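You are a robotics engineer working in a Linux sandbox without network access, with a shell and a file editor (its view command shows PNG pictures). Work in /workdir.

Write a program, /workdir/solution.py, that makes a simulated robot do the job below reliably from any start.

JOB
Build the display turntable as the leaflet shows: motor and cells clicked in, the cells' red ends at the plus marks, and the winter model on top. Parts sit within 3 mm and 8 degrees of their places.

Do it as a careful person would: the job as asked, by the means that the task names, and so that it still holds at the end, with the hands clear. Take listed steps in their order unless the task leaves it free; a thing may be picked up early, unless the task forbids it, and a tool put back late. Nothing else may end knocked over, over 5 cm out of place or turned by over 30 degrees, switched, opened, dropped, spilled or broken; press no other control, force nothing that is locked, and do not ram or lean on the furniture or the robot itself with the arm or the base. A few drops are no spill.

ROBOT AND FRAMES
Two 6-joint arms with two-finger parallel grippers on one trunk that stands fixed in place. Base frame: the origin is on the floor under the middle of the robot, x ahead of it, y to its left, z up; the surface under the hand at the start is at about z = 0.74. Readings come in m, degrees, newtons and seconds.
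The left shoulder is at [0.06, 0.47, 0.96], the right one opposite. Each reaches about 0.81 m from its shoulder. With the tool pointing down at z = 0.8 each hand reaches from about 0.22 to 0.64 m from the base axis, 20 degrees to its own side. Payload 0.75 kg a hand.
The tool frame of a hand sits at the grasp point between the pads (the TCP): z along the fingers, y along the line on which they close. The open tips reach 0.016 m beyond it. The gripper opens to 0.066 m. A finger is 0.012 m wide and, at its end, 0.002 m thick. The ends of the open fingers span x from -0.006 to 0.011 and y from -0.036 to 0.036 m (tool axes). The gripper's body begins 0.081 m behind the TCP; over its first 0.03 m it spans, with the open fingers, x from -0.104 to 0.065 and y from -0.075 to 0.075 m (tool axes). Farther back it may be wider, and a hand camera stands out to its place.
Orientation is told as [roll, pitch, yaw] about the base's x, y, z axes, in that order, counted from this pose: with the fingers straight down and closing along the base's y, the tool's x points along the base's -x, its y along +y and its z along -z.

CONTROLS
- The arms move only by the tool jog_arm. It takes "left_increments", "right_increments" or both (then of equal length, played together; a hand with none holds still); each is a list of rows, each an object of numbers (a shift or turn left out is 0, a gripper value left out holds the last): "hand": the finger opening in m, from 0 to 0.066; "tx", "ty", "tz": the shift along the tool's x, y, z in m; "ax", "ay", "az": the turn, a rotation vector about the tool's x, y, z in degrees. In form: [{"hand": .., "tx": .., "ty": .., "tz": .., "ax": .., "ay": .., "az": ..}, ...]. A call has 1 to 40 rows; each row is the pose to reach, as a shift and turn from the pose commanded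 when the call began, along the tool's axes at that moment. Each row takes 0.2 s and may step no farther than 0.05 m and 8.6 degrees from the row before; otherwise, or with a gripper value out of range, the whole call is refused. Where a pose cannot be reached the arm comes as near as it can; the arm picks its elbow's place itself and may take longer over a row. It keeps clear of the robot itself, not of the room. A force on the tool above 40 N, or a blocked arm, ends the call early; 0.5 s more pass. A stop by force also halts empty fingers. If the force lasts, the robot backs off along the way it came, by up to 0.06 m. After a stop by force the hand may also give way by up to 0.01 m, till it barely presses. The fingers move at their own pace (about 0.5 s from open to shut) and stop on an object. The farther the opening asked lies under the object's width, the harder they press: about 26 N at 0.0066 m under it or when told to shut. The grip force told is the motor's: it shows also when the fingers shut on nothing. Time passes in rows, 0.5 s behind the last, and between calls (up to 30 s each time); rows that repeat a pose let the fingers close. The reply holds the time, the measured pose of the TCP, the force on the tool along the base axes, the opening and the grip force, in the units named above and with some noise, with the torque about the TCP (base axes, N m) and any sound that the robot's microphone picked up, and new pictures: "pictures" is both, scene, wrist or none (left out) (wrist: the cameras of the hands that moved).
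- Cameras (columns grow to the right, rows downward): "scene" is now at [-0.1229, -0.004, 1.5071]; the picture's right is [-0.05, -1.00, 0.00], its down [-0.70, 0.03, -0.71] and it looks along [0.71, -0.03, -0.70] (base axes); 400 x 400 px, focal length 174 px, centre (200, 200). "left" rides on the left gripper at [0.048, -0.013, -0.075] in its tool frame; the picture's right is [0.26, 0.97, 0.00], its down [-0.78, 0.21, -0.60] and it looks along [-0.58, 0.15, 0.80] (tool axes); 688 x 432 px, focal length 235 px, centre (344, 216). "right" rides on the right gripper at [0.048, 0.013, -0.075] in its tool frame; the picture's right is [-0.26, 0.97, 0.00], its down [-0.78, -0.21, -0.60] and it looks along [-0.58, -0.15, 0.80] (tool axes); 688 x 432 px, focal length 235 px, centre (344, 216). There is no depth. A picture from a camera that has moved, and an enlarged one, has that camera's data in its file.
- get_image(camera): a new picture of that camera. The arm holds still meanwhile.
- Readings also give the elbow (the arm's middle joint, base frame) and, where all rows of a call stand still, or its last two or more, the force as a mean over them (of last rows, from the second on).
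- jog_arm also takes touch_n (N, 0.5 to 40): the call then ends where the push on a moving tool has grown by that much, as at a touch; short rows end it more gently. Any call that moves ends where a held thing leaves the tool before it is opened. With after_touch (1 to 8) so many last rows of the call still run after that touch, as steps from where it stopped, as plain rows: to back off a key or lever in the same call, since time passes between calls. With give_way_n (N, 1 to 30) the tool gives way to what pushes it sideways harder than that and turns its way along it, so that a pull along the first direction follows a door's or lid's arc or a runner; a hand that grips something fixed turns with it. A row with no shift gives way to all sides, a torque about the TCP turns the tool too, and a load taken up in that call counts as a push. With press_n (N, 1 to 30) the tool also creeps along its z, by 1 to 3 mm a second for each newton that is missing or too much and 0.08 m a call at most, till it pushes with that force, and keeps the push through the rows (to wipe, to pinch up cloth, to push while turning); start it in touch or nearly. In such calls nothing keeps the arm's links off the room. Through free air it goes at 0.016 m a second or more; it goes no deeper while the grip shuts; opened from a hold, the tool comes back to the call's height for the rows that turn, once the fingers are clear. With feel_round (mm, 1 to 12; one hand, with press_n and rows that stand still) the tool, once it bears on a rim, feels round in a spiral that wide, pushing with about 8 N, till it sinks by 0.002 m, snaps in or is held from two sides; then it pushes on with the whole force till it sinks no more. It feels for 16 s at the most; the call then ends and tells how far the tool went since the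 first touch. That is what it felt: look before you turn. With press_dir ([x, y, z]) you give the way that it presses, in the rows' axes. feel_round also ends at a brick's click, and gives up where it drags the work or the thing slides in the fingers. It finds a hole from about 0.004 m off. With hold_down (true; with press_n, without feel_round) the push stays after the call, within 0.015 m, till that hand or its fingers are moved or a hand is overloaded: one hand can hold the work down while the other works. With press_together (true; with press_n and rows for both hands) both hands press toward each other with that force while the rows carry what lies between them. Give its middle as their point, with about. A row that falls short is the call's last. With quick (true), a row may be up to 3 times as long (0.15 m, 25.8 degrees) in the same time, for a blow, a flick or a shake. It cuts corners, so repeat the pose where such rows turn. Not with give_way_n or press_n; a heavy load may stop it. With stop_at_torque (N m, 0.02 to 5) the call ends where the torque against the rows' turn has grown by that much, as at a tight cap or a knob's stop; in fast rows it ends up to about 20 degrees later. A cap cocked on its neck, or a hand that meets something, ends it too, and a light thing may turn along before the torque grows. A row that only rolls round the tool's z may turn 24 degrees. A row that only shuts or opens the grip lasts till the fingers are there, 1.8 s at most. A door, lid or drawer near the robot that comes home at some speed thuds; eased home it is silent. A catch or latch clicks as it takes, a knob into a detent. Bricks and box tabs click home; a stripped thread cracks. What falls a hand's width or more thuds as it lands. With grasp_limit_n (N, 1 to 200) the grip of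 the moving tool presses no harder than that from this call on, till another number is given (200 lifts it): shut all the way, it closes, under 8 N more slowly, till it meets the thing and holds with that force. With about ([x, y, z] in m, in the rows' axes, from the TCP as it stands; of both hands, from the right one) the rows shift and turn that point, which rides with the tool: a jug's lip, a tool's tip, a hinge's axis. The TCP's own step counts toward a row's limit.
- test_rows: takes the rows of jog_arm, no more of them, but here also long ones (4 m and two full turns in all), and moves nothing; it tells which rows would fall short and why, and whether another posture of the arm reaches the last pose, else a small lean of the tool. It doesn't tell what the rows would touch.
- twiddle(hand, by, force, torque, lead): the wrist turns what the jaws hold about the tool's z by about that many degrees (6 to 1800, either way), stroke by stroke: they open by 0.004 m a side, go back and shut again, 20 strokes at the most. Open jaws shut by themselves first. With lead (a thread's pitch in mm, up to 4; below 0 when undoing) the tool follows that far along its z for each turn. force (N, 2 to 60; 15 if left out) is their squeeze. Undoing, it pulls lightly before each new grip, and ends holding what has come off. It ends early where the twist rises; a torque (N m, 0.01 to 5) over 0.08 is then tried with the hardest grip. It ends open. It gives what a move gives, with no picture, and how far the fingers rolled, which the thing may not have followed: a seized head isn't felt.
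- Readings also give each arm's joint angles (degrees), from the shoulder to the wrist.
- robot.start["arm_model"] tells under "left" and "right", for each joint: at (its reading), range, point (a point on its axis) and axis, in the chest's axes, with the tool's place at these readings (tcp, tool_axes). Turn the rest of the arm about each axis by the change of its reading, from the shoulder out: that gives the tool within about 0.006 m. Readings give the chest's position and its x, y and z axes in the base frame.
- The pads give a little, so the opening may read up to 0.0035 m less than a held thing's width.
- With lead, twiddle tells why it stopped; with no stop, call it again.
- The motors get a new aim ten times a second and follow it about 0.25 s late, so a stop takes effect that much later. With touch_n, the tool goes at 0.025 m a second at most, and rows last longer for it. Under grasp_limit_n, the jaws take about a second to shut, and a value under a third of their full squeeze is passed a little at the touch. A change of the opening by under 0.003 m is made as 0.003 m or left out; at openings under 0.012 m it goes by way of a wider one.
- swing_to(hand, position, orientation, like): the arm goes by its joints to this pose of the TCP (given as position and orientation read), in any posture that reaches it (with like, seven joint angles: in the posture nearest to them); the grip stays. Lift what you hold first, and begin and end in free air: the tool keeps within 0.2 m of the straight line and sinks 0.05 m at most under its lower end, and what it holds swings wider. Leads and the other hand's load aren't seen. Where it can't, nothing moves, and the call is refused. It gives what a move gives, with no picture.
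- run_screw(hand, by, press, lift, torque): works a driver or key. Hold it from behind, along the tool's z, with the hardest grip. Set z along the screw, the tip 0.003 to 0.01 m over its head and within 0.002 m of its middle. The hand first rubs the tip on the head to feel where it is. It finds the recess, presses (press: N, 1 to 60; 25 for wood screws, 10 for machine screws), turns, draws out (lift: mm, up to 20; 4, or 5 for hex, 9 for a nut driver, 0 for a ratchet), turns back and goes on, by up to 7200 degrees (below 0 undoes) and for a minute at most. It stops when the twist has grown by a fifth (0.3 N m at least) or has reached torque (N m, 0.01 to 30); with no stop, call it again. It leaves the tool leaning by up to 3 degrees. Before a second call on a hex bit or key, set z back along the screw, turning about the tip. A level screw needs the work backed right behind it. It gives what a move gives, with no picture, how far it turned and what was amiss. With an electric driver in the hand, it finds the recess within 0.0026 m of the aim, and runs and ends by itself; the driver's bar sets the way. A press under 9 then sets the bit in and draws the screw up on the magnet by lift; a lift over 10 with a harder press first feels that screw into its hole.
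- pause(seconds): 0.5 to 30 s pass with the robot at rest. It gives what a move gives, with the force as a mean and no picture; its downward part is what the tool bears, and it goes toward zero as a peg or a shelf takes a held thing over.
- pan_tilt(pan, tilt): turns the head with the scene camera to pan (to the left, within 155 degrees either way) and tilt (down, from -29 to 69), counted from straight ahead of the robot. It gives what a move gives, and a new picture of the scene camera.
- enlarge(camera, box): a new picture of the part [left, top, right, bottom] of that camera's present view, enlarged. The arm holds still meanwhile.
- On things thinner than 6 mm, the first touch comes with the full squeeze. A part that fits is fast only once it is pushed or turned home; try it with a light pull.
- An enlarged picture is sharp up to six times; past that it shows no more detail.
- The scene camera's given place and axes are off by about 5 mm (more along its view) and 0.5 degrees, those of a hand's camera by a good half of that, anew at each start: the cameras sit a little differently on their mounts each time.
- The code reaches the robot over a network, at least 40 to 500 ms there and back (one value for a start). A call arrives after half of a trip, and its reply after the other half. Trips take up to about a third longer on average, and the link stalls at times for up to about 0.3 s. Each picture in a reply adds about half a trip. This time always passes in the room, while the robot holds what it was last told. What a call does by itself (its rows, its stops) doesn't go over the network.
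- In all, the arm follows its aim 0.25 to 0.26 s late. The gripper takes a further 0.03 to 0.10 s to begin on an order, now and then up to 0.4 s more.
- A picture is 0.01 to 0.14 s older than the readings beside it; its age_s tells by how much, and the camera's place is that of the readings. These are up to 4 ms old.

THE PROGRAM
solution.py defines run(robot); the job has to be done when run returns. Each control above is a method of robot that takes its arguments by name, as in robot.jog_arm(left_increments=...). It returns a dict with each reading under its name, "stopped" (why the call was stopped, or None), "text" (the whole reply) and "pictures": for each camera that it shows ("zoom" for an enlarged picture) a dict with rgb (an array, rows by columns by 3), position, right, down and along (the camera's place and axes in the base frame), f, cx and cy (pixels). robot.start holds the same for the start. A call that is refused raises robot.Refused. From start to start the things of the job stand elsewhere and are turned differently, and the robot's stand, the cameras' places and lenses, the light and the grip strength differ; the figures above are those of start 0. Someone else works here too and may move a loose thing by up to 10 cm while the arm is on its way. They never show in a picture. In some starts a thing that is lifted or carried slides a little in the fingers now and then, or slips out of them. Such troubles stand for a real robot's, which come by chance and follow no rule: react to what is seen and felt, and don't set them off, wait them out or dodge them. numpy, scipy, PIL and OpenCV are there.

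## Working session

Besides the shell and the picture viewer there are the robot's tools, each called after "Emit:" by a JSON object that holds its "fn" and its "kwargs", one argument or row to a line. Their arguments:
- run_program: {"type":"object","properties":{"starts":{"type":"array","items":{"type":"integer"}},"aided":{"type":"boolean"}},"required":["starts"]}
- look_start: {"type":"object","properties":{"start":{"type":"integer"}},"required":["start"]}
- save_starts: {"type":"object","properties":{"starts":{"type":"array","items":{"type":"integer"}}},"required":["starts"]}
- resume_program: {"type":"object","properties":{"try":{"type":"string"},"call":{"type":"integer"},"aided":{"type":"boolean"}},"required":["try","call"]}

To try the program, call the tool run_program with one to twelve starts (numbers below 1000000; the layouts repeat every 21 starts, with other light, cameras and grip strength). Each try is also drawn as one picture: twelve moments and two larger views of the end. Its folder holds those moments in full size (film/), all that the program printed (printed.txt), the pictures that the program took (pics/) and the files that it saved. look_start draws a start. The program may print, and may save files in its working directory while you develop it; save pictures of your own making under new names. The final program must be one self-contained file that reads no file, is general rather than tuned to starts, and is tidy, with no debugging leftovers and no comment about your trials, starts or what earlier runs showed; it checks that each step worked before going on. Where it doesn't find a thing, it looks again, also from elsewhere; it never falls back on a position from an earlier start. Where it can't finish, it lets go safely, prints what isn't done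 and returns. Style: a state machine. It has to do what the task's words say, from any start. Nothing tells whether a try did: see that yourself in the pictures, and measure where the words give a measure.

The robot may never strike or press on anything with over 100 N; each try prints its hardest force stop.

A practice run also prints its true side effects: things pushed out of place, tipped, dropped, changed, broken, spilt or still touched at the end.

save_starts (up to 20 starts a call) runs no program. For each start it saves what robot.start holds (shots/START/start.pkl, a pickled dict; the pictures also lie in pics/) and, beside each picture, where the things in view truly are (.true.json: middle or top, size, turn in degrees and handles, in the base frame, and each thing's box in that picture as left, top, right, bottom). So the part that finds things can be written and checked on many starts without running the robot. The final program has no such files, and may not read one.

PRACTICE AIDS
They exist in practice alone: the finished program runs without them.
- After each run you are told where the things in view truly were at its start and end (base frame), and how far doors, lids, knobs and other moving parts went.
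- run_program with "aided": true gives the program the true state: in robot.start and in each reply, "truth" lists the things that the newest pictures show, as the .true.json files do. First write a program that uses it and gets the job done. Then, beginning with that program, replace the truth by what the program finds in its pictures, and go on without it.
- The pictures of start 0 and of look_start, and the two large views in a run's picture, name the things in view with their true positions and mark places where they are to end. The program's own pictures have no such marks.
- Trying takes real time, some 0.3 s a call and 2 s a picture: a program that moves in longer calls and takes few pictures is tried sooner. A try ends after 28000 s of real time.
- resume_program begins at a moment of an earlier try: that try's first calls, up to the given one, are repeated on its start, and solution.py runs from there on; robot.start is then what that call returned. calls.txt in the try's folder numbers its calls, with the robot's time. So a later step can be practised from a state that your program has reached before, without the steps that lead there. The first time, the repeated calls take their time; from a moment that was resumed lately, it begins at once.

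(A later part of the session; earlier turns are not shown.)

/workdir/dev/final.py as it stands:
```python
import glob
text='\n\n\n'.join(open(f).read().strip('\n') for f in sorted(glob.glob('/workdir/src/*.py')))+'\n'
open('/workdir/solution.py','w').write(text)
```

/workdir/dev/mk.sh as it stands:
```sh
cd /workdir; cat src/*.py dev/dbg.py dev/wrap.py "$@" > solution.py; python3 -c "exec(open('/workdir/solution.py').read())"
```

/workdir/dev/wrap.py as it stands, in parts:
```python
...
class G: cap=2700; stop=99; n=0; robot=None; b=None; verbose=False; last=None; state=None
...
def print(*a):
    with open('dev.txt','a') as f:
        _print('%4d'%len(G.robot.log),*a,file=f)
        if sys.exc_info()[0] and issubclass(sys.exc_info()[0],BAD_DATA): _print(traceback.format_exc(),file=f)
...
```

View /tmp/m.png

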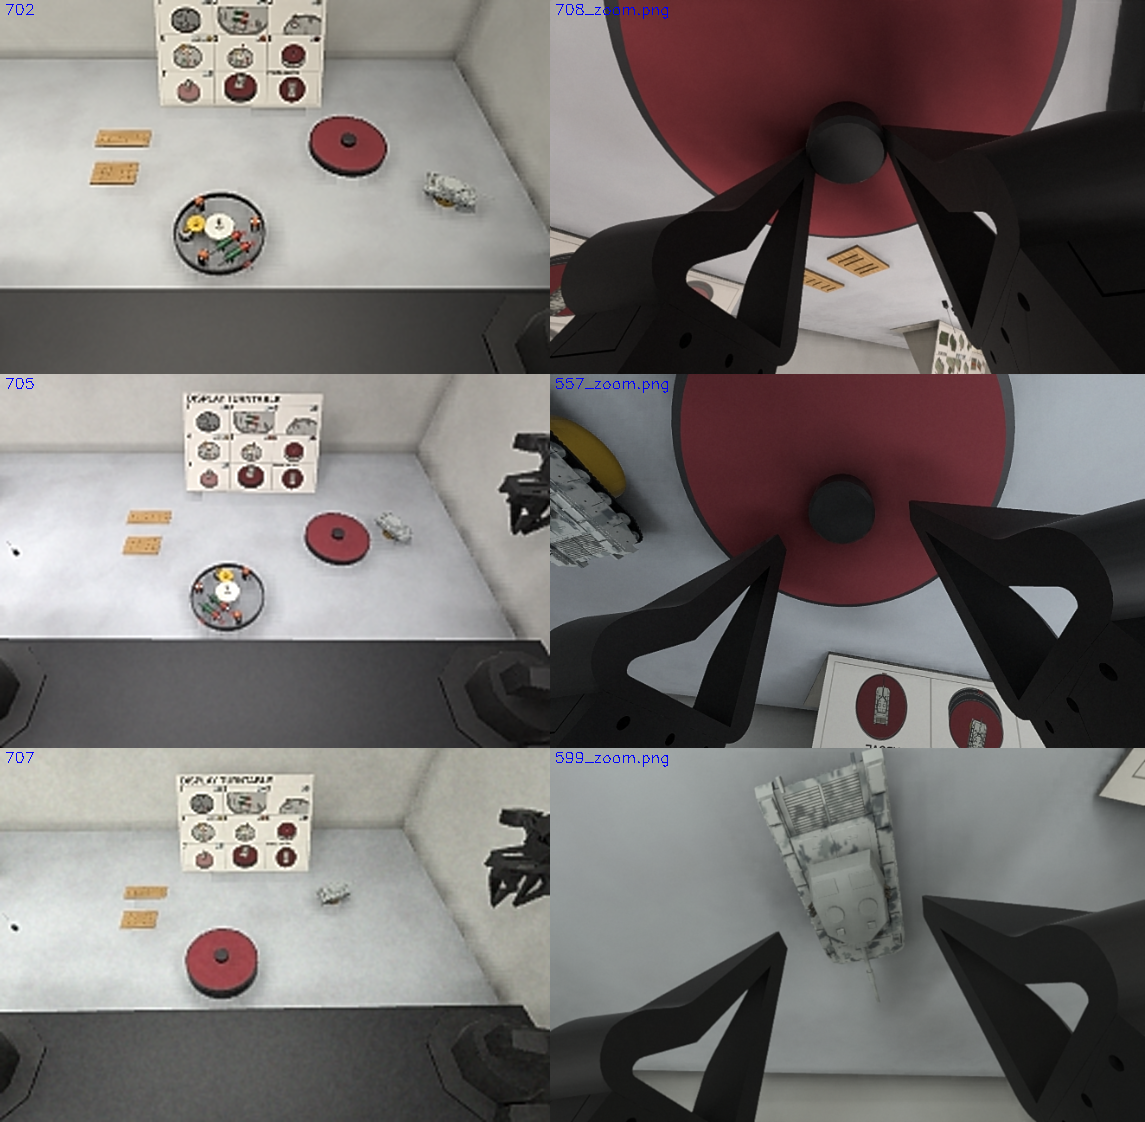

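```bash
cd /workdir; cp solution.py /tmp/final_046.py; cat > /tmp/h710.py <<'EOF'
G.cap=1500; G.stop=4
EOF
sh dev/mk.sh /tmp/h710.py
```

```text
(no output)
```

Emit:
{"fn": "run_program", "kwargs": {
  "starts": [708,710],
  "aided": true
}}

```text
start 708: the program ran to its end; ended at 614 s after 387 calls; force stops 0; side effects: none; picture: runs/047_start708/film.png
truly, at the start (base frame, m): turntable base middle [0.569, -0.038, 0.768], turned 168.0 degrees; small gear middle [0.416, 0.152, 0.746], turned 9.0 degrees; large gear middle [0.512, 0.156, 0.746], turned 150.0 degrees; orange roller middle [0.389, 0.212, 0.749], turned -114.0 degrees; orange roller middle [0.426, -0.082, 0.749], turned 15.0 degrees; orange roller middle [0.582, 0.166, 0.749], turned 142.0 degrees; turntable platter middle [0.421, -0.261, 0.758], turned -91.0 degrees; mounted winter model middle [0.586, -0.502, 0.766], turned 179.0 degrees; small motor middle [0.394, 0.089, 0.752], turned -82.0 degrees; green cell middle [0.685, 0.288, 0.747], turned 155.0 degrees; green cell middle [0.679, 0.194, 0.747], turned -178.0 degrees; cell rest middle [0.496, 0.285, 0.745], turned -90.0 degrees; roller rest middle [0.606, 0.285, 0.744], turned -90.0 degrees
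truly, at the end (base frame, m): turntable base middle [0.338, 0.034, 0.768], turned 107.0 degrees; small gear middle [0.416, 0.152, 0.746], turned 9.0 degrees; large gear middle [0.337, 0.034, 0.772], turned 122.0 degrees; orange roller middle [0.262, -0.075, 0.749], turned 60.0 degrees; orange roller middle [0.582, 0.166, 0.749], turned 142.0 degrees; turntable platter middle [0.421, -0.261, 0.758], turned -91.0 degrees; mounted winter model middle [0.586, -0.502, 0.766], turned 179.0 degrees; small motor middle [0.323, -0.031, 0.76], turned 53.0 degrees; green cell middle [0.366, 0.043, 0.757], turned 108.0 degrees; green cell middle [0.395, 0.051, 0.757], turned 107.0 degrees; model tool chest middle [0.221, 0.69, 0.748], turned -80.0 degrees; turret shell middle [0.306, 0.708, 0.752], turned -84.0 degrees; cell rest middle [0.496, 0.285, 0.745], turned -90.0 degrees; model gun middle [0.388, 0.787, 0.746], turned -87.0 degrees

start 710: the program ran to its end; ended at 418 s after 218 calls; force stops 0; side effects: none; picture: runs/047_start710/film.png
truly, at the start (base frame, m): turntable base middle [0.543, -0.027, 0.768], turned -90.0 degrees; small gear middle [0.383, 0.367, 0.746], turned 32.0 degrees; large gear middle [0.639, 0.417, 0.746], turned -23.0 degrees; orange roller middle [0.581, 0.122, 0.749], turned -175.0 degrees; orange roller middle [0.46, 0.117, 0.749], turned 102.0 degrees; turntable platter middle [0.365, -0.271, 0.758], turned -63.0 degrees; mounted winter model middle [0.576, -0.24, 0.766], turned -174.0 degrees; small motor middle [0.499, 0.165, 0.752], turned -170.0 degrees; green cell middle [0.551, 0.373, 0.747], turned 95.0 degrees; green cell middle [0.408, 0.182, 0.747], turned 111.0 degrees; cell rest middle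 [0.496, 0.285, 0.745], turned -90.0 degrees; roller rest middle [0.606, 0.285, 0.744], turned -90.0 degrees
truly, at the end (base frame, m): turntable base middle [0.335, 0.026, 0.768], turned -120.0 degrees; small gear middle [0.383, 0.367, 0.746], turned 32.0 degrees; large gear middle [0.336, 0.025, 0.772], turned -80.0 degrees; orange roller middle [0.581, 0.122, 0.749], turned -175.0 degrees; orange roller middle [0.521, 0.107, 0.749], turned -85.0 degrees; orange roller middle [0.46, 0.117, 0.749], turned 102.0 degrees; turntable platter middle [0.365, -0.271, 0.758], turned -63.0 degrees; mounted winter model middle [0.576, -0.24, 0.766], turned -174.0 degrees; small motor middle [0.393, 0.058, 0.76], turned 101.0 degrees; green cell middle [0.31, 0.04, 0.757], turned -120.0 degrees; green cell middle [0.284, 0.055, 0.757], turned -120.0 degrees; model tool chest middle [0.221, 0.69, 0.748], turned -80.0 degrees; turret shell middle [0.306, 0.708, 0.752], turned -84.0 degrees; cell rest middle [0.496, 0.285, 0.745], turned -90.0 degrees; model gun middle [0.388, 0.787, 0.746], turned -87.0 degrees
```

```bash
cd /workdir; grep -v "    base right\|    base left\|    loose\|    sink mm.*| [0-9]$" runs/047_start708/dev.txt | cut -c1-210 | head -70; echo; grep -A14 "FETCH.*large gear.*seat" runs/047_start710/dev.txt | cut -c1-220 | tail -22
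```

```text
   0 SURVEY t=0/0
  13     platter 1.00 model 0.88 large gear 0.85 cell 0.95 cell 0.93 roller 0.91 roller 0.89 roller 0.81 small gear 0.85 motor 0.88
  13 CALIBRATE t=8/18
  39     [-0.11  0.05 -0.15  1.03 -0.52 -0.22  0.7   0.22 -0.01 -2.97  0.11  0.22] table 740.1 [ -6.03 -15.67   0.11]
  39 FETCH t=91/74 roller right spot [ 0.26 -0.08  0.74] cost 0.3 pitch 0 [423.9 -86.2 749.2 | 0.0 -0.0 11.7]
  52 SET_DOWN t=113/90
  65 FETCH t=131/106 motor left spot [0.33 0.2  0.74] cost 0.4 pitch 0 [392.4 86.3 740.1 | -0.0 0.0 0.0]
  78 SET_DOWN t=155/123
  93 FETCH t=173/140 base right spot [0.33 0.04 0.74] cost 6.8 pitch -24 [568.2 -42.8 748.1 | 0.0 0.0 167.8]
 109 DRAG t=200/158
 134 FETCH t=275/217 cell left seat cost 6.9 pitch -24 [690.8 287.6 747.1 | 0.0 -0.0 155.3]
 146 CARRY t=292/231
 152     held cell 0.89 0.90 mm[-1.27 -0.04 0.07] deg[-0.1 -0.3 -0.1] gap 12.9
 154 SEAT t=304/243 cell 0 [0. 0. 0.] [ 48.  37.  93.  30.  35. -47.]
 164     sink mm[0.11 0.14 5.07] deg[-0.1 -0.6 -0.1] F [-5.2  9.3 12.6] | -0.9,1.2,14.9/0 0.7,0.0,13.1/0 0.5,0.3,11.2/5 0.7,0.3,10.9/6 0.6,0.5,8.0/8 0.3,0.2,6.5/6 0.3,0.1,6.0/7 0.1,0.1,5.4/10 0.1,0.1,5.2/9 0.1,
 165     press 22 dz -1.1 F [-1.9  1.9 20.2] [20] 
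 168 PRESS t=322/260
 175     sink mm[0.47 -0.26 5.07] deg[0.4 -0.3 -0.0] F [-5.4  8.8 11.8] | 1.4,-2.3,10.9/1 0.1,0.8,7.2/0 0.0,0.3,5.4/5 0.1,0.2,5.2/8 0.5,-0.3,5.1/11
 176       HEARD snap F [ 3.6 -4.8 14.6]
 176     press 27 dz -5.2 F [ 3.6 -4.8 14.6] [14] 
 177 CHECK t=334/270
 179 FETCH t=336/273 cell left spot [0.58 0.42 0.74] cost 10.6 pitch 32 [683.0 192.8 747.1 | -0.0 -0.0 -178.2]
 193 SET_DOWN t=357/288
 209 FETCH t=380/308 cell left seat cost 0.5 pitch 0 [580.0 420.0 747.4 | 0.0 0.0 -90.0]
 220 CARRY t=398/322
 224     held cell 0.83 0.84 mm[-0.35 -0.02 -0.86] deg[-0.0 0.2 -0.1] gap 12.9
 226 SEAT t=412/336 cell 0 [0. 0. 0.] [ 52.  50.  65.  -1.  66. -22.]
 233     sink mm[0.10 0.96 4.66] deg[0.2 0.1 -0.1] F [-6.6  7.9 10.8] | -1.0,1.4,14.9/1 -1.2,1.9,8.5/1 -0.3,1.2,7.3/4 -0.5,1.1,6.8/7 -0.1,1.2,5.4/8 -0.1,1.1,5.2/11 0.1,1.0,4.7/10
 234       HEARD snap F [ 1.2 -2.7 15.3]
 234     press 22 dz -3.7 F [ 1.2 -2.7 15.3] [15] 
 237 CHECK t=425/349
 238 FETCH t=427/350 motor left seat cost 0.9 pitch 0 [330.0 200.0 740.1 | 0.0 0.0 -45.0]
 254 CARRY t=449/368
 258     held motor 0.69 0.71 mm[0.42 0.04 -1.05] deg[0.0 -0.3 -0.0] gap 22.4
 260 SEAT t=458/378 motor 0 [0. 0. 0.] [ 63.  57.  50.  -1.  73. -40.]
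 265     sink mm[0.09 0.07 4.71] deg[-0.5 -0.1 0.0] F [-3.1  6.9 14.8] | -0.1,-0.5,8.5/2 -0.3,-0.2,5.4/5 -0.2,-0.2,5.4/6 0.1,0.2,4.8/8 0.1,0.1,4.7/14
 267     held motor 0.64 0.66 mm[1.25 -0.05 0.75] deg[-0.1 -0.2 -0.0] gap 22.4
 272 SEAT t=470/393 motor 1 [-0.   -0.75 -1.69] [ 63.  57.  50.  -1.  73. -40.]
 276     sink mm[-0.25 1.47 4.53] deg[-0.9 0.4 0.1] F [-5.  14.2 12.1] | -0.8,0.8,7.6/0 -0.3,1.8,5.0/6 -0.2,1.5,4.8/8 -0.2,1.5,4.5/12
 278     held motor 0.64 0.65 mm[1.39 -0.04 -2.15] deg[-0.1 0.4 -0.0] gap 22.4
 279 SEAT t=476/402 motor 2 [-0.01 -0.71 -1.69] [ 63.  57.  50.  -1.  73. -41.]
 284     sink mm[-0.04 1.50 5.63] deg[-0.9 0.7 0.0] F [-5.8 12.8 13.3] | -1.3,1.6,7.8/3 -0.2,1.8,6.9/7 -0.1,1.8,5.9/6 -0.2,1.7,5.7/9 -0.0,1.5,5.6/13
 286     held motor 0.57 0.59 0.54 0.47 0.56 0.64 0.32 0.24 0.28 0.69 mm[-0.45 -0.05 1.72] deg[-0.1 -0.6 -0.0] gap 22.5
 289     held motor 0.52 0.58 0.60 0.58 0.63 0.68 0.37 0.27 0.31 0.69 mm[-1.00 -0.03 -1.37] deg[-0.1 -4.7 -0.0] gap 22.5
 292     held motor 0.50 0.62 0.48 0.48 0.49 0.61 0.50 0.24 0.27 0.44 mm[0.09 -0.04 0.59] deg[-0.1 -0.1 -0.0] gap 22.5
 293 SEAT t=489/422 motor 3 [ 0.5   0.11 -1.69] [ 64.  64.  37.  -4.  84. -38.]
 296     sink mm[-1.04 0.88 5.35] deg[0.5 -0.0 -0.1] F [-3.2  5.2 11.2] | -1.2,0.5,5.9/2 -1.3,0.7,5.6/9 -1.0,0.9,5.4/11
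 298     held motor 0.55 0.65 0.54 0.53 0.56 0.65 0.47 0.26 0.29 0.45 mm[-1.42 0.09 1.76] deg[0.3 -0.5 0.0] gap 22.5
 302     held motor 0.52 0.54 0.63 0.54 0.61 0.62 0.43 0.26 0.60 0.61 mm[0.89 -0.00 -1.20] deg[-0.0 -0.2 -0.0] gap 22.5
 303 SEAT t=499/435 motor 4 [-1.08 -0.7  -1.69] [ 64.  65.  35.  -4.  86. -38.]
 307     sink mm[0.62 1.41 4.53] deg[-0.1 0.7 0.1] F [-3.6  9.3  9.3] | -0.6,2.8,6.6/1 0.7,1.2,4.8/11 0.5,1.3,4.6/7 0.6,1.4,4.5/9
 309     held motor 0.44 0.58 0.66 mm[-5.12 0.02 -1.12] deg[0.0 -17.8 0.0] gap 22.5
 310 CARRY t=506/445
 314     held motor 0.68 0.71 mm[-0.86 0.03 1.42] deg[0.1 -0.1 0.0] gap 22.5
 316 SEAT t=519/458 motor 5 [ 1.06 -0.73 -1.69] [ 58.  42.  86.  21.  33. 134.]
 321     sink mm[0.45 0.41 2.32] deg[-0.7 -0.6 -0.1] F [-3.1  7.9 12. ] | 0.8,-1.4,10.1/1 -0.7,1.2,5.0/1 -0.5,1.1,2.7/3 0.1,0.8,2.4/6 0.4,0.4,2.3/12
 323     press 22 dz -1.8 F [-1.5  1.8 20.4] [19, 20] 
 326 PRESS t=532/472
 334     sink mm[1.11 -2.35 1.60] deg[-0.2 -0.4 -0.0] F [ 0.1  1.7 11. ] | 1.7,-3.6,12.9/1 0.6,-0.2,8.7/0 0.0,0.4,4.0/1 -0.0,-0.3,1.6/5 1.0,-2.2,1.7/6 1.1,-2.4,1.6/11
 335       HEARD snap F [-0.6  2.4 19.6]
 335     press 27 dz -1.0 F [-0.6  2.4 19.6] [19] 
 336 CHECK t=544/484
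 337 FETCH t=546/485 large gear left seat cost 0.1 pitch 0 [513.9 154.1 740.1 | -0.0 0.0 0.0]
 354 CARRY t=570/502
 358     held large gear 0.79 0.80 mm[0.13 0.02 -0.70] deg[-0.1 0.6 -0.0] gap 16.8
 360 SEAT t=578/511 large gear 0 [0. 0. 0.] [58. 42. 70. -1. 67. -0.]
 380     sink mm[-0.12 0.09 1.41] deg[1.0 0.5 0.0] F [-6.8  8.4 11.4] | 0.9,-0.8,35.3/1 -0.2,0.3,33.3/1 0.4,-0.9,31.2/2 -0.3,-0.1,29.9/3 -0.6,1.1,26.3/1 -0.3,0.4,24.9/3 -0.4,0.3,22.7/2 -0.2,0.4,19.9/0 -0.3,0.3,
 383 CHECK t=606/545
 386     sits large gear True 0.93 mm[0.85 0.12 0.74] deg[-0.1 0.0 0.3]
 386 END by cap

 173 FETCH t=349/288 large gear left seat cost 1.0 pitch -8 [641.7 425.8 740.1 | -0.0 0.0 -0.0]
 176     loose large gear 0.84 0.95 0.96 mm[-3.97 -3.66 2.36] deg[-0.0 -0.0 0.0] z 2.1 tilt 0
 181     loose large gear 0.78 0.92 0.93 0.91 0.91 0.94 mm[0.28 0.22 -0.36] deg[-0.0 0.1 -0.0] z 1.7 tilt 0
 183     sink mm[0.11 0.16 6.17] deg[-0.8 -0.5 -0.2] F [-5.4  0.7  0.5] | 1
 186     sink mm[-0.83 0.11 -0.94] deg[-0.9 -0.3 -0.1] F [-3.5  0.4  1.2] | 3
 188 CARRY t=374/306
 192     held large gear 0.85 0.86 mm[0.78 -0.02 -0.66] deg[0.0 0.7 0.0] gap 16.7
 193     base left 0.95 556 mm[-0.19 0.02 0.02] deg[0.1 0.0 0.1] 
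 194 SEAT t=384/318 large gear 0 [0. 0. 0.] [58. 38. 80.  1. 54. -1.]
 211     sink mm[-0.47 0.70 1.49] deg[1.0 0.5 -0.0] F [-3.2  6.2 11.2] | -0.7,1.5,33.0/1 -1.3,-0.3,30.3/1 -1.1,0.3,29.4/6 -1.0,0.5,29.1/7 -0.8,0.9,23.1/1 -0.7,0.7,21.1/6 -0.7,0.7,20.9/7 -0.7,0.8,19.4/7 -1.1,1.1,17.1/4 -1
 214 CHECK t=410/353
 216     base left 0.94 668 mm[-0.16 -0.22 -0.20] deg[0.1 0.0 0.1] 
 217     sits large gear True 0.90 mm[-0.49 -0.80 0.84] deg[0.1 0.0 0.1]
 217 END by cap
 218 END done 4 real 359
```

```bash
cd /workdir; for s in 708 710; do grep -n "pause\|pan_tilt" runs/046_start$s/calls.txt | cut -d: -f2- | cut -c1-60 | tr '\n' ';'; echo; done; python3 - <<'EOF'
import cv2,glob,numpy as np,os
def pics(s):
    fs=sorted(glob.glob('runs/046_start%s/pics/*.png'%s),key=lambda f:int(os.path.basename(f).split('_')[0])); return fs
for s in ('708','710'):
    fs=pics(s); print(s,' '.join(os.path.basename(f)[:-4].replace('_zoom','z').replace('_left','L').replace('_right','R') for f in fs if 100<int(os.path.basename(f).split('_')[0])<(190 if s=='708' else 420)))
EOF
```

```text
5 9.8 s pan_tilt;128 244.6 s pause;133 253.3 s pan_tilt;
5 9.8 s pan_tilt;312 517.0 s pause;
708 120R 124R 143R 146R 148R 151R 153R 160_scene 161z 162z 163z 164z 165z 166z 167z 168z 171R 173R 175R 178R 180R 183L 186L 188L
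710 102z 105z 121z 122L 142z 146z 158z 159L 179z 181z 196z 197L 210z 215z 228z 229L 239z 240L 242z 243L 255z 256L 265z 266L 278z 279L 288z 290L 297z 298L 306z 307L 319z 320L 330z 331L 340z 341L 368z 370z 384z 385L 393z 394L 402z 403L 419L
```

```bash
cd /workdir; python3 - <<'EOF'
import cv2,numpy as np
ims=[]
for f in ('708/pics/124_right','708/pics/143_right','708/pics/153_right','710/pics/228_zoom','710/pics/265_zoom','710/pics/297_zoom','710/pics/340_zoom','710/pics/384_zoom','710/pics/402_zoom'):
    im=cv2.imread('runs/046_start%s.png'%f); im=cv2.resize(im,(516,324)); im=(255*(im/255.)**.75).astype(np.uint8); cv2.putText(im,f,(4,14),0,.5,(255,0,0),1); ims.append(im)
cv2.imwrite('/tmp/m.png',np.vstack([np.hstack(ims[k:k+3]) for k in range(0,9,3)]))
EOF
```

```text
(no output)
```

View /tmp/m.png

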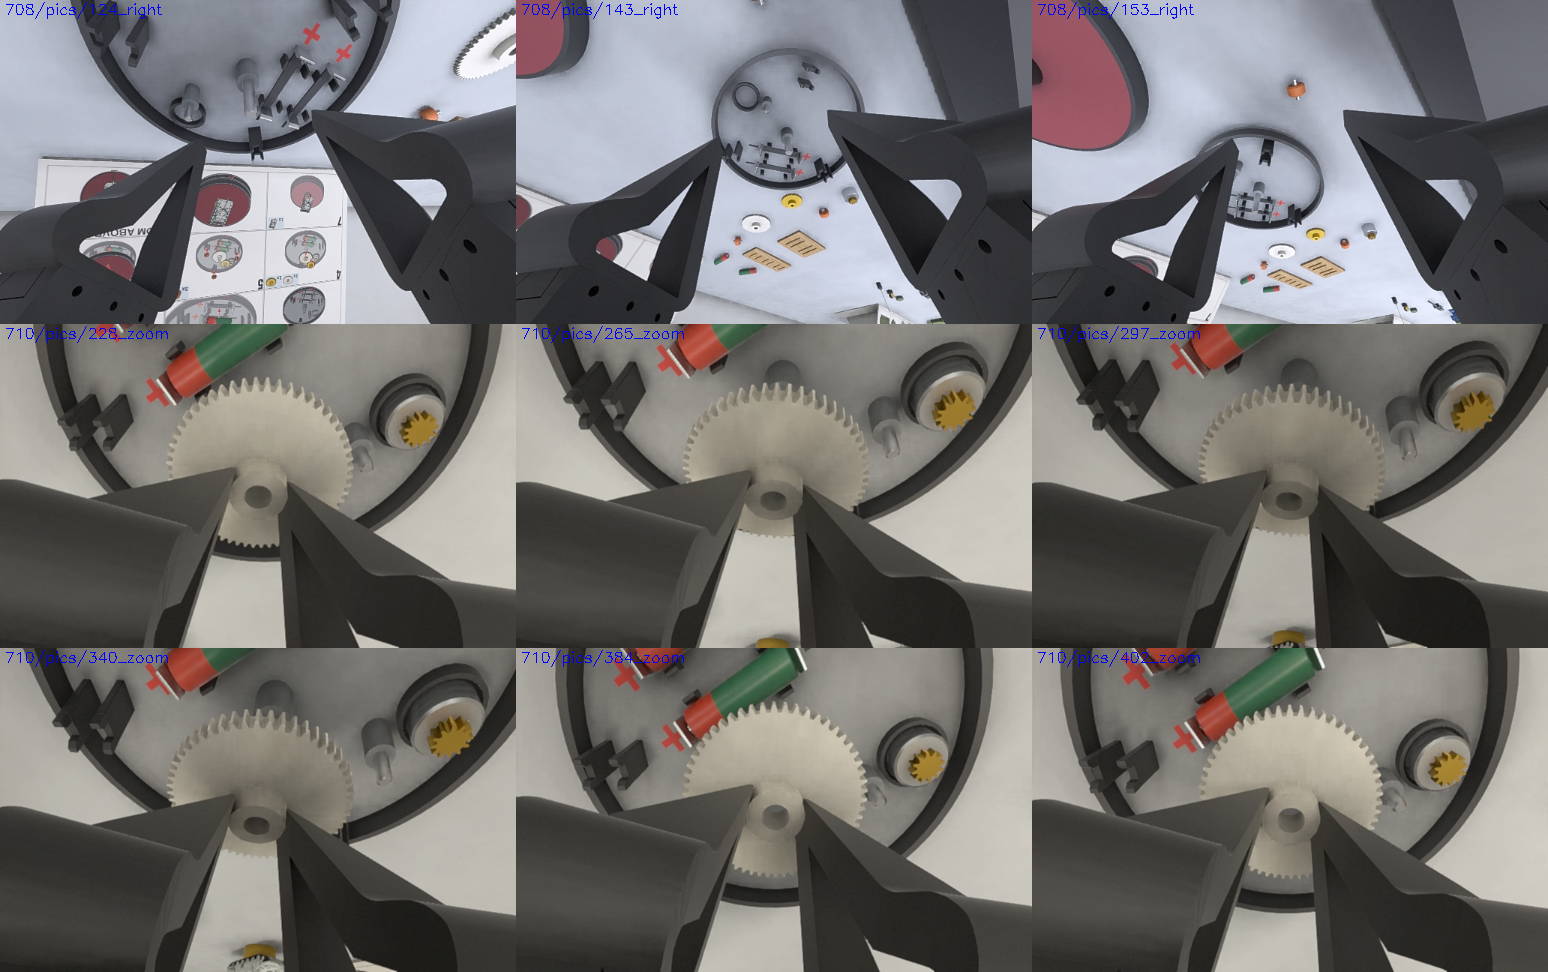

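```bash
cd /workdir; python3 dev/final.py; cmp solution.py /tmp/final_046.py && echo same
```

```text
same
```

Emit:
{"fn": "run_program", "kwargs": {
  "starts": [712,713,714,715,716,717,718,719,720,721,722,723]
}}

```text
start 712: the program ran to its end; ended at 778 s after 575 calls; force stops 0; side effects: none; picture: runs/048_start712/film.png
truly, at the start (base frame, m): turntable base middle [0.449, 0.013, 0.768], turned 156.0 degrees; small gear middle [0.699, 0.379, 0.746], turned 84.0 degrees; large gear middle [0.638, 0.149, 0.746], turned 126.0 degrees; orange roller middle [0.417, 0.343, 0.749], turned 25.0 degrees; orange roller middle [0.678, 0.279, 0.749], turned -95.0 degrees; turntable platter middle [0.442, -0.271, 0.758], turned -122.0 degrees; mounted winter model middle [0.532, -0.515, 0.766], turned -179.0 degrees; small motor middle [0.552, 0.186, 0.752], turned 43.0 degrees; green cell middle [0.38, 0.262, 0.747], turned -49.0 degrees; green cell middle [0.498, 0.184, 0.747], turned -56.0 degrees; cell rest middle [0.496, 0.285, 0.745], turned -90.0 degrees; roller rest middle [0.606, 0.285, 0.744], turned -90.0 degrees
truly, at the end (base frame, m): turntable base middle [0.34, 0.038, 0.768], turned 148.0 degrees; small gear middle [0.35, -0.009, 0.772], turned 37.0 degrees; large gear middle [0.34, 0.037, 0.772], turned 5.0 degrees; orange roller middle [0.412, 0.034, 0.775], turned -2.0 degrees; orange roller middle [0.306, 0.1, 0.775], turned 118.0 degrees; orange roller middle [0.301, -0.024, 0.775], turned -123.0 degrees; turntable platter middle [0.34, 0.037, 0.784], turned -154.0 degrees; mounted winter model middle [0.348, 0.051, 0.813], turned 147.0 degrees; small motor middle [0.37, -0.022, 0.76], turned 11.0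 degrees; green cell middle [0.372, 0.087, 0.757], turned 148.0 degrees; green cell middle [0.355, 0.062, 0.757], turned 148.0 degrees; model fuel can middle [0.291, 0.62, 0.751], turned -75.0 degrees; model fuel can middle [0.221, 0.62, 0.751], turned -105.0 degrees; model tool chest middle [0.221, 0.69, 0.748], turned -80.0 degrees; turret shell middle [0.306, 0.708, 0.752], turned -84.0 degrees; model aerial middle [0.466, 0.63, 0.776], turned -90.0 degrees
carry: the right arm did not arrive: stopped in row 12 (right hand): the held thing left the tool; the commanded pose is now the measured one

start 713: the program ran to its end; ended at 1641 s after 932 calls; force stops 0; side effects: none; picture: runs/048_start713/film.png
truly, at the start (base frame, m): turntable base middle [0.572, -0.016, 0.768], turned -158.0 degrees; small gear middle [0.395, -0.042, 0.746], turned -18.0 degrees; large gear middle [0.361, 0.09, 0.746], turned -10.0 degrees; orange roller middle [0.612, 0.146, 0.749], turned -148.0 degrees; orange roller middle [0.658, 0.189, 0.749], turned -52.0 degrees; orange roller middle [0.747, 0.262, 0.749], turned -164.0 degrees; turntable platter middle [0.522, -0.293, 0.758], turned 115.0 degrees; mounted winter model middle [0.582, -0.509, 0.766], turned -47.0 degrees; small motor middle [0.351, 0.021, 0.752], turned -56.0 degrees; green cell middle [0.562, 0.223, 0.747], turned -55.0 degrees; green cell middle [0.389, 0.192, 0.747], turned 108.0 degrees; cell rest middle [0.493, 0.26, 0.745], turned -89.0 degrees; roller rest middle [0.606, 0.285, 0.744], turned -90.0 degrees
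truly, at the end (base frame, m): turntable base middle [0.339, 0.045, 0.768], turned -155.0 degrees; small gear middle [0.384, 0.028, 0.772], turned -69.0 degrees; large gear middle [0.34, 0.044, 0.772], turned 4.0 degrees; orange roller middle [0.37, -0.022, 0.775], turned 115.0 degrees; orange roller middle [0.381, 0.103, 0.775], turned 55.0 degrees; orange roller middle [0.269, 0.051, 0.775], turned 175.0 degrees; turntable platter middle [0.34, 0.045, 0.784], turned 170.0 degrees; mounted winter model middle [0.334, 0.059, 0.813], turned -155.0 degrees; small motor middle [0.406, 0.038, 0.76], turned 27.0 degrees; green cell middle [0.315, 0.099, 0.757], turned -155.0 degrees; green cell middle [0.327, 0.071, 0.757], turned -155.0 degrees; model fuel can middle [0.291, 0.62, 0.751], turned -75.0 degrees; model tool chest middle [0.221, 0.69, 0.748], turned -80.0 degrees; turret shell middle [0.306, 0.708, 0.752], turned -84.0 degrees; cell rest middle [0.493, 0.26, 0.745], turned -89.0 degrees; model gun middle [0.388, 0.787, 0.746], turned -87.0 degrees

start 714: the program ran to its end; ended at 853 s after 624 calls; force stops 0; side effects: none; picture: runs/048_start714/film.png
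truly, at the start (base frame, m): turntable base middle [0.557, 0.032, 0.768], turned -91.0 degrees; small gear middle [0.569, 0.178, 0.746], turned 102.0 degrees; large gear middle [0.676, 0.297, 0.746], turned -86.0 degrees; orange roller middle [0.42, 0.108, 0.749], turned 151.0 degrees; orange roller middle [0.609, 0.417, 0.749], turned -160.0 degrees; turntable platter middle [0.447, -0.248, 0.758], turned 16.0 degrees; mounted winter model middle [0.46, -0.432, 0.766], turned -118.0 degrees; small motor middle [0.377, 0.027, 0.752], turned -135.0 degrees; green cell middle [0.459, 0.186, 0.747], turned -166.0 degrees; green cell middle [0.36, 0.119, 0.747], turned 4.0 degrees; cell rest middle [0.496, 0.285, 0.745], turned -90.0 degrees; roller rest middle [0.606, 0.285, 0.744], turned -90.0 degrees
truly, at the end (base frame, m): turntable base middle [0.327, 0.041, 0.768], turned -101.0 degrees; large gear middle [0.329, 0.041, 0.772], turned -129.0 degrees; orange roller middle [0.281, -0.014, 0.775], turned 49.0 degrees; turntable platter middle [0.328, 0.042, 0.784], turned 4.0 degrees; mounted winter model middle [0.314, 0.045, 0.813], turned -102.0 degrees; green cell middle [0.27, 0.052, 0.757], turned -100.0 degrees; green cell middle [0.299, 0.047, 0.757], turned -101.0 degrees; model tool chest middle [0.221, 0.69, 0.748], turned -80.0 degrees; turret shell middle [0.306, 0.708, 0.752], turned -84.0 degrees; cell rest middle [0.496, 0.285, 0.745], turned -90.0 degrees; model gun middle [0.388, 0.787, 0.746], turned -87.0 degrees
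calibrate: the base is not where it was

start 715: the program ran to its end; ended at 866 s after 565 calls; force stops 0; side effects: none; picture: runs/048_start715/film.png
truly, at the start (base frame, m): turntable base middle [0.551, -0.082, 0.768], turned -16.0 degrees; small gear middle [0.374, 0.084, 0.746], turned 125.0 degrees; large gear middle [0.64, 0.153, 0.746], turned -20.0 degrees; orange roller middle [0.345, 0.253, 0.749], turned 35.0 degrees; orange roller middle [0.699, 0.432, 0.749], turned 78.0 degrees; orange roller middle [0.489, 0.16, 0.749], turned 101.0 degrees; turntable platter middle [0.581, -0.308, 0.758], turned 179.0 degrees; mounted winter model middle [0.582, -0.489, 0.766], turned 11.0 degrees; small motor middle [0.46, 0.066, 0.752], turned -93.0 degrees; green cell middle [0.463, 0.222, 0.751], turned 18.0 degrees; green cell middle [0.354, 0.159, 0.747], turned -46.0 degrees; cell rest middle [0.507, 0.255, 0.745], turned -81.0 degrees; roller rest middle [0.606, 0.285, 0.744], turned -90.0 degrees
truly, at the end (base frame, m): turntable base middle [0.339, 0.021, 0.768], turned -45.0 degrees; large gear middle [0.34, 0.021, 0.772], turned 163.0 degrees; orange roller middle [0.359, -0.048, 0.775], turned 105.0 degrees; turntable platter middle [0.34, 0.022, 0.784], turned -135.0 degrees; mounted winter model middle [0.33, 0.011, 0.813], turned -46.0 degrees; green cell middle [0.298, -0.021, 0.757], turned -44.0 degrees; green cell middle [0.319, 0.0, 0.757], turned -45.0 degrees; model fuel can middle [0.291, 0.62, 0.751], turned -75.0 degrees; model tool chest middle [0.221, 0.69, 0.748], turned -80.0 degrees; turret shell middle [0.306, 0.708, 0.752], turned -84.0 degrees; model gun middle [0.388, 0.787, 0.746],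 turned -87.0 degrees; cell rest middle [0.507, 0.255, 0.745], turned -81.0 degrees

start 716: the program ran to its end; ended at 1023 s after 617 calls; force stops 0; side effects: none; picture: runs/048_start716/film.png
truly, at the start (base frame, m): turntable base middle [0.481, -0.016, 0.768], turned -87.0 degrees; small gear middle [0.633, -0.052, 0.746], turned -156.0 degrees; large gear middle [0.642, 0.138, 0.746], turned -73.0 degrees; orange roller middle [0.647, 0.404, 0.749], turned -66.0 degrees; orange roller middle [0.544, 0.141, 0.749], turned -58.0 degrees; orange roller middle [0.679, 0.301, 0.749], turned -7.0 degrees; turntable platter middle [0.581, -0.259, 0.758], turned -69.0 degrees; mounted winter model middle [0.377, -0.504, 0.766], turned -89.0 degrees; green cell middle [0.558, 0.306, 0.747], turned -134.0 degrees; green cell middle [0.401, 0.139, 0.747], turned -31.0 degrees; cell rest middle [0.497, 0.318, 0.745], turned -105.0 degrees; roller rest middle [0.606, 0.285, 0.744], turned -90.0 degrees
truly, at the end (base frame, m): turntable base middle [0.343, 0.031, 0.768], turned -107.0 degrees; large gear middle [0.344, 0.031, 0.772], turned -1.0 degrees; orange roller middle [0.291, -0.019, 0.775], turned -137.0 degrees; turntable platter middle [0.344, 0.031, 0.784], turned -24.0 degrees; mounted winter model middle [0.33, 0.036, 0.813], turned -107.0 degrees; green cell middle [0.286, 0.048, 0.758], turned -107.0 degrees; green cell middle [0.315, 0.039, 0.757], turned -107.0 degrees; model tool chest middle [0.221, 0.69, 0.748], turned -80.0 degrees; turret shell middle [0.306, 0.708, 0.752], turned -84.0 degrees; cell rest middle [0.497, 0.318, 0.745], turned -105.0 degrees
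carry: the left arm did not arrive: stopped in row 1 (left hand): the held thing left the tool; the commanded pose is now the measured one

start 717: the program ran to its end; ended at 882 s after 555 calls; force stops 0; side effects: none; picture: runs/048_start717/film.png
truly, at the start (base frame, m): turntable base middle [0.591, -0.004, 0.768], turned -4.0 degrees; small gear middle [0.467, -0.144, 0.746], turned -119.0 degrees; large gear middle [0.42, 0.001, 0.746], turned -15.0 degrees; orange roller middle [0.584, 0.149, 0.749], turned 45.0 degrees; orange roller middle [0.671, 0.18, 0.749], turned 179.0 degrees; orange roller middle [0.736, 0.324, 0.749], turned 124.0 degrees; turntable platter middle [0.418, -0.292, 0.758], turned 174.0 degrees; mounted winter model middle [0.605, -0.353, 0.766], turned 9.0 degrees; small motor middle [0.379, 0.131, 0.752], turned 122.0 degrees; green cell middle [0.387, 0.384, 0.747], turned 8.0 degrees; green cell middle [0.334, 0.261, 0.747], turned -84.0 degrees; cell rest middle [0.496, 0.285, 0.745], turned -90.0 degrees; roller rest middle [0.606, 0.285, 0.744], turned -90.0 degrees
truly, at the end (base frame, m): turntable base middle [0.336, 0.041, 0.768], turned -45.0 degrees; large gear middle [0.337, 0.042, 0.772], turned -29.0 degrees; orange roller middle [0.355, -0.028, 0.775], turned -75.0 degrees; turntable platter middle [0.337, 0.043, 0.784], turned -67.0 degrees; mounted winter model middle [0.326, 0.033, 0.813], turned -46.0 degrees; green cell middle [0.294, 0.0, 0.757], turned -45.0 degrees; green cell middle [0.316, 0.021, 0.757], turned -45.0 degrees; model fuel can middle [0.291, 0.62, 0.751], turned -75.0 degrees; model tool chest middle [0.221, 0.69, 0.748], turned -80.0 degrees; turret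 shell middle [0.306, 0.708, 0.752], turned -84.0 degrees; cell rest middle [0.496, 0.285, 0.745], turned -90.0 degrees
fetch: the large gear is not where it was seen

start 718: the program ran to its end; ended at 689 s after 506 calls; force stops 0; side effects: none; picture: runs/048_start718/film.png
truly, at the start (base frame, m): turntable base middle [0.468, -0.015, 0.768], turned -93.0 degrees; small gear middle [0.308, 0.149, 0.746], turned 175.0 degrees; large gear middle [0.569, 0.156, 0.746], turned -113.0 degrees; orange roller middle [0.527, 0.37, 0.749], turned -109.0 degrees; orange roller middle [0.554, 0.302, 0.749], turned -84.0 degrees; orange roller middle [0.681, 0.179, 0.749], turned -161.0 degrees; turntable platter middle [0.577, -0.265, 0.758], turned 166.0 degrees; mounted winter model middle [0.371, -0.353, 0.766], turned 89.0 degrees; small motor middle [0.433, 0.154, 0.752], turned -20.0 degrees; green cell middle [0.442, 0.292, 0.75], turned -4.0 degrees; green cell middle [0.475, 0.207, 0.747], turned -146.0 degrees; cell rest middle [0.496, 0.285, 0.745], turned -90.0 degrees; roller rest middle [0.606, 0.285, 0.744], turned -90.0 degrees
truly, at the end (base frame, m): turntable base middle [0.332, 0.036, 0.768], turned -94.0 degrees; large gear middle [0.333, 0.036, 0.772], turned -131.0 degrees; orange roller middle [0.294, -0.025, 0.775], turned -124.0 degrees; turntable platter middle [0.334, 0.036, 0.784], turned -153.0 degrees; mounted winter model middle [0.319, 0.037, 0.813], turned -94.0 degrees; green cell middle [0.304, 0.037, 0.757], turned -94.0 degrees; green cell middle [0.274, 0.039, 0.757], turned -94.0 degrees; model tool chest middle [0.221, 0.69, 0.748], turned -80.0 degrees; turret shell middle [0.306, 0.708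, 0.752], turned -84.0 degrees; cell rest middle [0.496, 0.285, 0.745], turned -90.0 degrees; model gun middle [0.388, 0.787, 0.746], turned -87.0 degrees

start 719: the program ran to its end; ended at 850 s after 573 calls; force stops 0; side effects: none; picture: runs/048_start719/film.png
truly, at the start (base frame, m): turntable base middle [0.59, -0.032, 0.768], turned 99.0 degrees; small gear middle [0.727, 0.234, 0.746], turned 118.0 degrees; large gear middle [0.443, 0.406, 0.746], turned -104.0 degrees; orange roller middle [0.472, 0.369, 0.749], turned 49.0 degrees; orange roller middle [0.533, 0.132, 0.749], turned -127.0 degrees; orange roller middle [0.705, 0.384, 0.749], turned -154.0 degrees; turntable platter middle [0.546, -0.261, 0.758], turned -84.0 degrees; mounted winter model middle [0.58, -0.44, 0.766], turned 61.0 degrees; small motor middle [0.439, 0.122, 0.752], turned -35.0 degrees; green cell middle [0.535, 0.233, 0.753], turned 176.0 degrees; green cell middle [0.411, 0.234, 0.747], turned -64.0 degrees; cell rest middle [0.51, 0.234, 0.745], turned -90.0 degrees; roller rest middle [0.606, 0.285, 0.744], turned -90.0 degrees
truly, at the end (base frame, m): turntable base middle [0.332, 0.038, 0.768], turned 79.0 degrees; small gear middle [0.291, 0.012, 0.772], turned 118.0 degrees; large gear middle [0.331, 0.038, 0.772], turned -146.0 degrees; orange roller middle [0.26, 0.053, 0.775], turned -11.0 degrees; orange roller middle [0.353, -0.03, 0.775], turned -71.0 degrees; orange roller middle [0.378, 0.092, 0.775], turned -131.0 degrees; turntable platter middle [0.331, 0.039, 0.784], turned -50.0 degrees; mounted winter model middle [0.346, 0.036, 0.813], turned 78.0 degrees; small motor middle [0.287, -0.011, 0.76], turned -92.0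 degrees; green cell middle [0.389, 0.027, 0.757], turned 78.0 degrees; green cell middle [0.36, 0.033, 0.757], turned 78.0 degrees; model tool chest middle [0.221, 0.69, 0.748], turned -80.0 degrees; turret shell middle [0.306, 0.708, 0.752], turned -84.0 degrees

start 720: the program ran to its end; ended at 945 s after 581 calls; force stops 0; side effects: none; picture: runs/048_start720/film.png
truly, at the start (base frame, m): turntable base middle [0.495, -0.035, 0.768], turned -88.0 degrees; small gear middle [0.711, 0.28, 0.746], turned -90.0 degrees; large gear middle [0.386, 0.278, 0.746], turned 85.0 degrees; orange roller middle [0.662, 0.351, 0.749], turned 121.0 degrees; orange roller middle [0.393, 0.174, 0.749], turned -127.0 degrees; orange roller middle [0.621, 0.176, 0.749], turned -35.0 degrees; turntable platter middle [0.392, -0.28, 0.758], turned -177.0 degrees; mounted winter model middle [0.624, -0.405, 0.766], turned -106.0 degrees; small motor middle [0.543, 0.139, 0.752], turned -166.0 degrees; green cell middle [0.54, 0.295, 0.752], turned -170.0 degrees; green cell middle [0.509, 0.208, 0.747], turned 173.0 degrees; cell rest middle [0.501, 0.305, 0.745], turned -96.0 degrees; roller rest middle [0.606, 0.285, 0.744], turned -90.0 degrees; turntable leaflet middle [0.746, -0.089, 0.873], turned -80.0 degrees
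truly, at the end (base frame, m): turntable base middle [0.326, 0.031, 0.768], turned -99.0 degrees; large gear middle [0.328, 0.031, 0.772], turned 61.0 degrees; orange roller middle [0.282, -0.026, 0.775], turned -129.0 degrees; turntable platter middle [0.328, 0.031, 0.784], turned 69.0 degrees; mounted winter model middle [0.313, 0.034, 0.813], turned -100.0 degrees; green cell middle [0.268, 0.04, 0.757], turned -99.0 degrees; green cell middle [0.298, 0.035, 0.757], turned -99.0 degrees; model tool chest middle [0.221, 0.69, 0.748], turned -80.0 degrees; turret shell middle [0.306, 0.708, 0.752], turned -84.0 degrees; cell rest middle [0.5, 0.304, 0.745], turned -96.0 degrees; model gun middle [0.388, 0.787, 0.746], turned -87.0 degrees
drag: the base is not where it was

start 721: the program ran to its end; ended at 660 s after 492 calls; force stops 0; side effects: none; picture: runs/048_start721/film.png
truly, at the start (base frame, m): turntable base middle [0.375, -0.073, 0.768], turned 96.0 degrees; small gear middle [0.512, -0.105, 0.746], turned -170.0 degrees; large gear middle [0.659, 0.179, 0.746], turned 0.0 degrees; orange roller middle [0.544, -0.047, 0.749], turned 174.0 degrees; orange roller middle [0.285, 0.147, 0.749], turned 62.0 degrees; orange roller middle [0.434, 0.162, 0.749], turned -68.0 degrees; turntable platter middle [0.59, -0.264, 0.758], turned -178.0 degrees; mounted winter model middle [0.567, -0.473, 0.766], turned 3.0 degrees; small motor middle [0.58, 0.157, 0.752], turned -82.0 degrees; green cell middle [0.398, 0.402, 0.747], turned -147.0 degrees; green cell middle [0.443, 0.277, 0.747], turned -105.0 degrees; cell rest middle [0.511, 0.291, 0.745], turned -76.0 degrees; roller rest middle [0.606, 0.285, 0.744], turned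 -90.0 degrees
truly, at the end (base frame, m): turntable base middle [0.333, 0.038, 0.768], turned 97.0 degrees; small gear middle [0.303, 0.001, 0.772], turned -148.0 degrees; large gear middle [0.332, 0.038, 0.772], turned 65.0 degrees; orange roller middle [0.36, 0.105, 0.775], turned -113.0 degrees; orange roller middle [0.375, -0.019, 0.775], turned 128.0 degrees; turntable platter middle [0.332, 0.039, 0.784], turned -141.0 degrees; mounted winter model middle [0.348, 0.041, 0.813], turned 97.0 degrees; small motor middle [0.306, -0.023, 0.76], turned -135.0 degrees; green cell middle [0.362, 0.042, 0.757], turned 97.0 degrees; green cell middle [0.391, 0.046, 0.757], turned 97.0 degrees; model tool chest middle [0.221, 0.69, 0.748], turned -80.0 degrees; turret shell middle [0.306, 0.708, 0.752], turned -84.0 degrees; cell rest middle [0.511, 0.291, 0.745], turned -76.0 degrees

start 722: the program ran to its end; ended at 718 s after 526 calls; force stops 0; side effects: none; picture: runs/048_start722/film.png
truly, at the start (base frame, m): turntable base middle [0.545, -0.035, 0.768], turned -173.0 degrees; small gear middle [0.463, 0.206, 0.746], turned -141.0 degrees; large gear middle [0.63, 0.136, 0.746], turned 149.0 degrees; orange roller middle [0.733, 0.31, 0.749], turned -149.0 degrees; orange roller middle [0.656, 0.413, 0.749], turned 57.0 degrees; turntable platter middle [0.528, -0.269, 0.758], turned -16.0 degrees; mounted winter model middle [0.593, -0.45, 0.766], turned 76.0 degrees; small motor middle [0.472, 0.109, 0.752], turned 1.0 degrees; green cell middle [0.599, 0.431, 0.747], turned -131.0 degrees; green cell middle [0.396, 0.232, 0.747], turned -31.0 degrees; cell rest middle [0.546, 0.285, 0.745], turned -90.0 degrees;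 roller rest middle [0.656, 0.285, 0.744], turned -90.0 degrees
truly, at the end (base frame, m): turntable base middle [0.327, 0.039, 0.768], turned -179.0 degrees; small gear middle [0.361, 0.005, 0.772], turned -169.0 degrees; large gear middle [0.327, 0.038, 0.772], turned -136.0 degrees; orange roller middle [0.265, 0.073, 0.775], turned -29.0 degrees; orange roller middle [0.328, -0.034, 0.775], turned 91.0 degrees; orange roller middle [0.389, 0.075, 0.775], turned 31.0 degrees; turntable platter middle [0.327, 0.038, 0.784], turned 15.0 degrees; mounted winter model middle [0.328, 0.054, 0.813], turned 180.0 degrees; small motor middle [0.385, 0.006, 0.76], turned -134.0 degrees; green cell middle [0.327, 0.068, 0.757], turned -179.0 degrees; green cell middle [0.326, 0.098, 0.757], turned -179.0 degrees; model fuel can middle [0.271, 0.62, 0.751], turned -105.0 degrees; model fuel can middle [0.341, 0.62, 0.751], turned -75.0 degrees; model tool chest middle [0.271, 0.69, 0.748], turned -80.0 degrees; turret shell middle [0.356, 0.708, 0.752], turned -84.0 degrees; model aerial middle [0.516, 0.63, 0.776], turned -90.0 degrees

start 723: the program ran to its end; ended at 896 s after 636 calls; force stops 0; side effects: none; picture: runs/048_start723/film.png
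truly, at the start (base frame, m): turntable base middle [0.574, -0.04, 0.768], turned -91.0 degrees; small gear middle [0.411, -0.062, 0.746], turned -25.0 degrees; large gear middle [0.658, 0.12, 0.746], turned -146.0 degrees; orange roller middle [0.478, 0.165, 0.749], turned -165.0 degrees; orange roller middle [0.443, 0.051, 0.749], turned 84.0 degrees; turntable platter middle [0.566, -0.266, 0.758], turned -168.0 degrees; mounted winter model middle [0.422, -0.463, 0.766], turned -26.0 degrees; small motor middle [0.332, 0.001, 0.752], turned 61.0 degrees; green cell middle [0.456, 0.211, 0.747], turned 5.0 degrees; green cell middle [0.336, 0.064, 0.747], turned -30.0 degrees; cell rest middle [0.496, 0.285, 0.745], turned -90.0 degrees; roller rest middle [0.606, 0.285, 0.744], turned -90.0 degrees
truly, at the end (base frame, m): turntable base middle [0.333, 0.038, 0.768], turned -135.0 degrees; small gear middle [0.381, 0.037, 0.772], turned -129.0 degrees; large gear middle [0.334, 0.037, 0.772], turned -42.0 degrees; orange roller middle [0.265, 0.018, 0.775], turned -165.0 degrees; orange roller middle [0.385, -0.014, 0.775], turned 135.0 degrees; orange roller middle [0.352, 0.106, 0.775], turned -105.0 degrees; turntable platter middle [0.334, 0.038, 0.784], turned -123.0 degrees; mounted winter model middle [0.324, 0.049, 0.813], turned -135.0 degrees; small motor middle [0.398, 0.055, 0.76], turned 118.0 degrees; green cell middle [0.312, 0.058, 0.757], turned -135.0 degrees; green cell middle [0.291, 0.079, 0.757], turned -135.0 degrees; model fuel can middle [0.221, 0.62, 0.751], turned -105.0 degrees; model tool chest middle [0.221, 0.69, 0.748], turned -80.0 degrees; turret shell middle [0.306, 0.708, 0.752], turned -84.0 degrees; model aerial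 middle [0.466, 0.63, 0.776], turned -90.0 degrees; cell rest middle [0.496, 0.285, 0.745], turned -90.0 degrees
carry: the right arm did not arrive: stopped in row 4 (right hand): the held thing left the tool; the commanded pose is now the measured one
```

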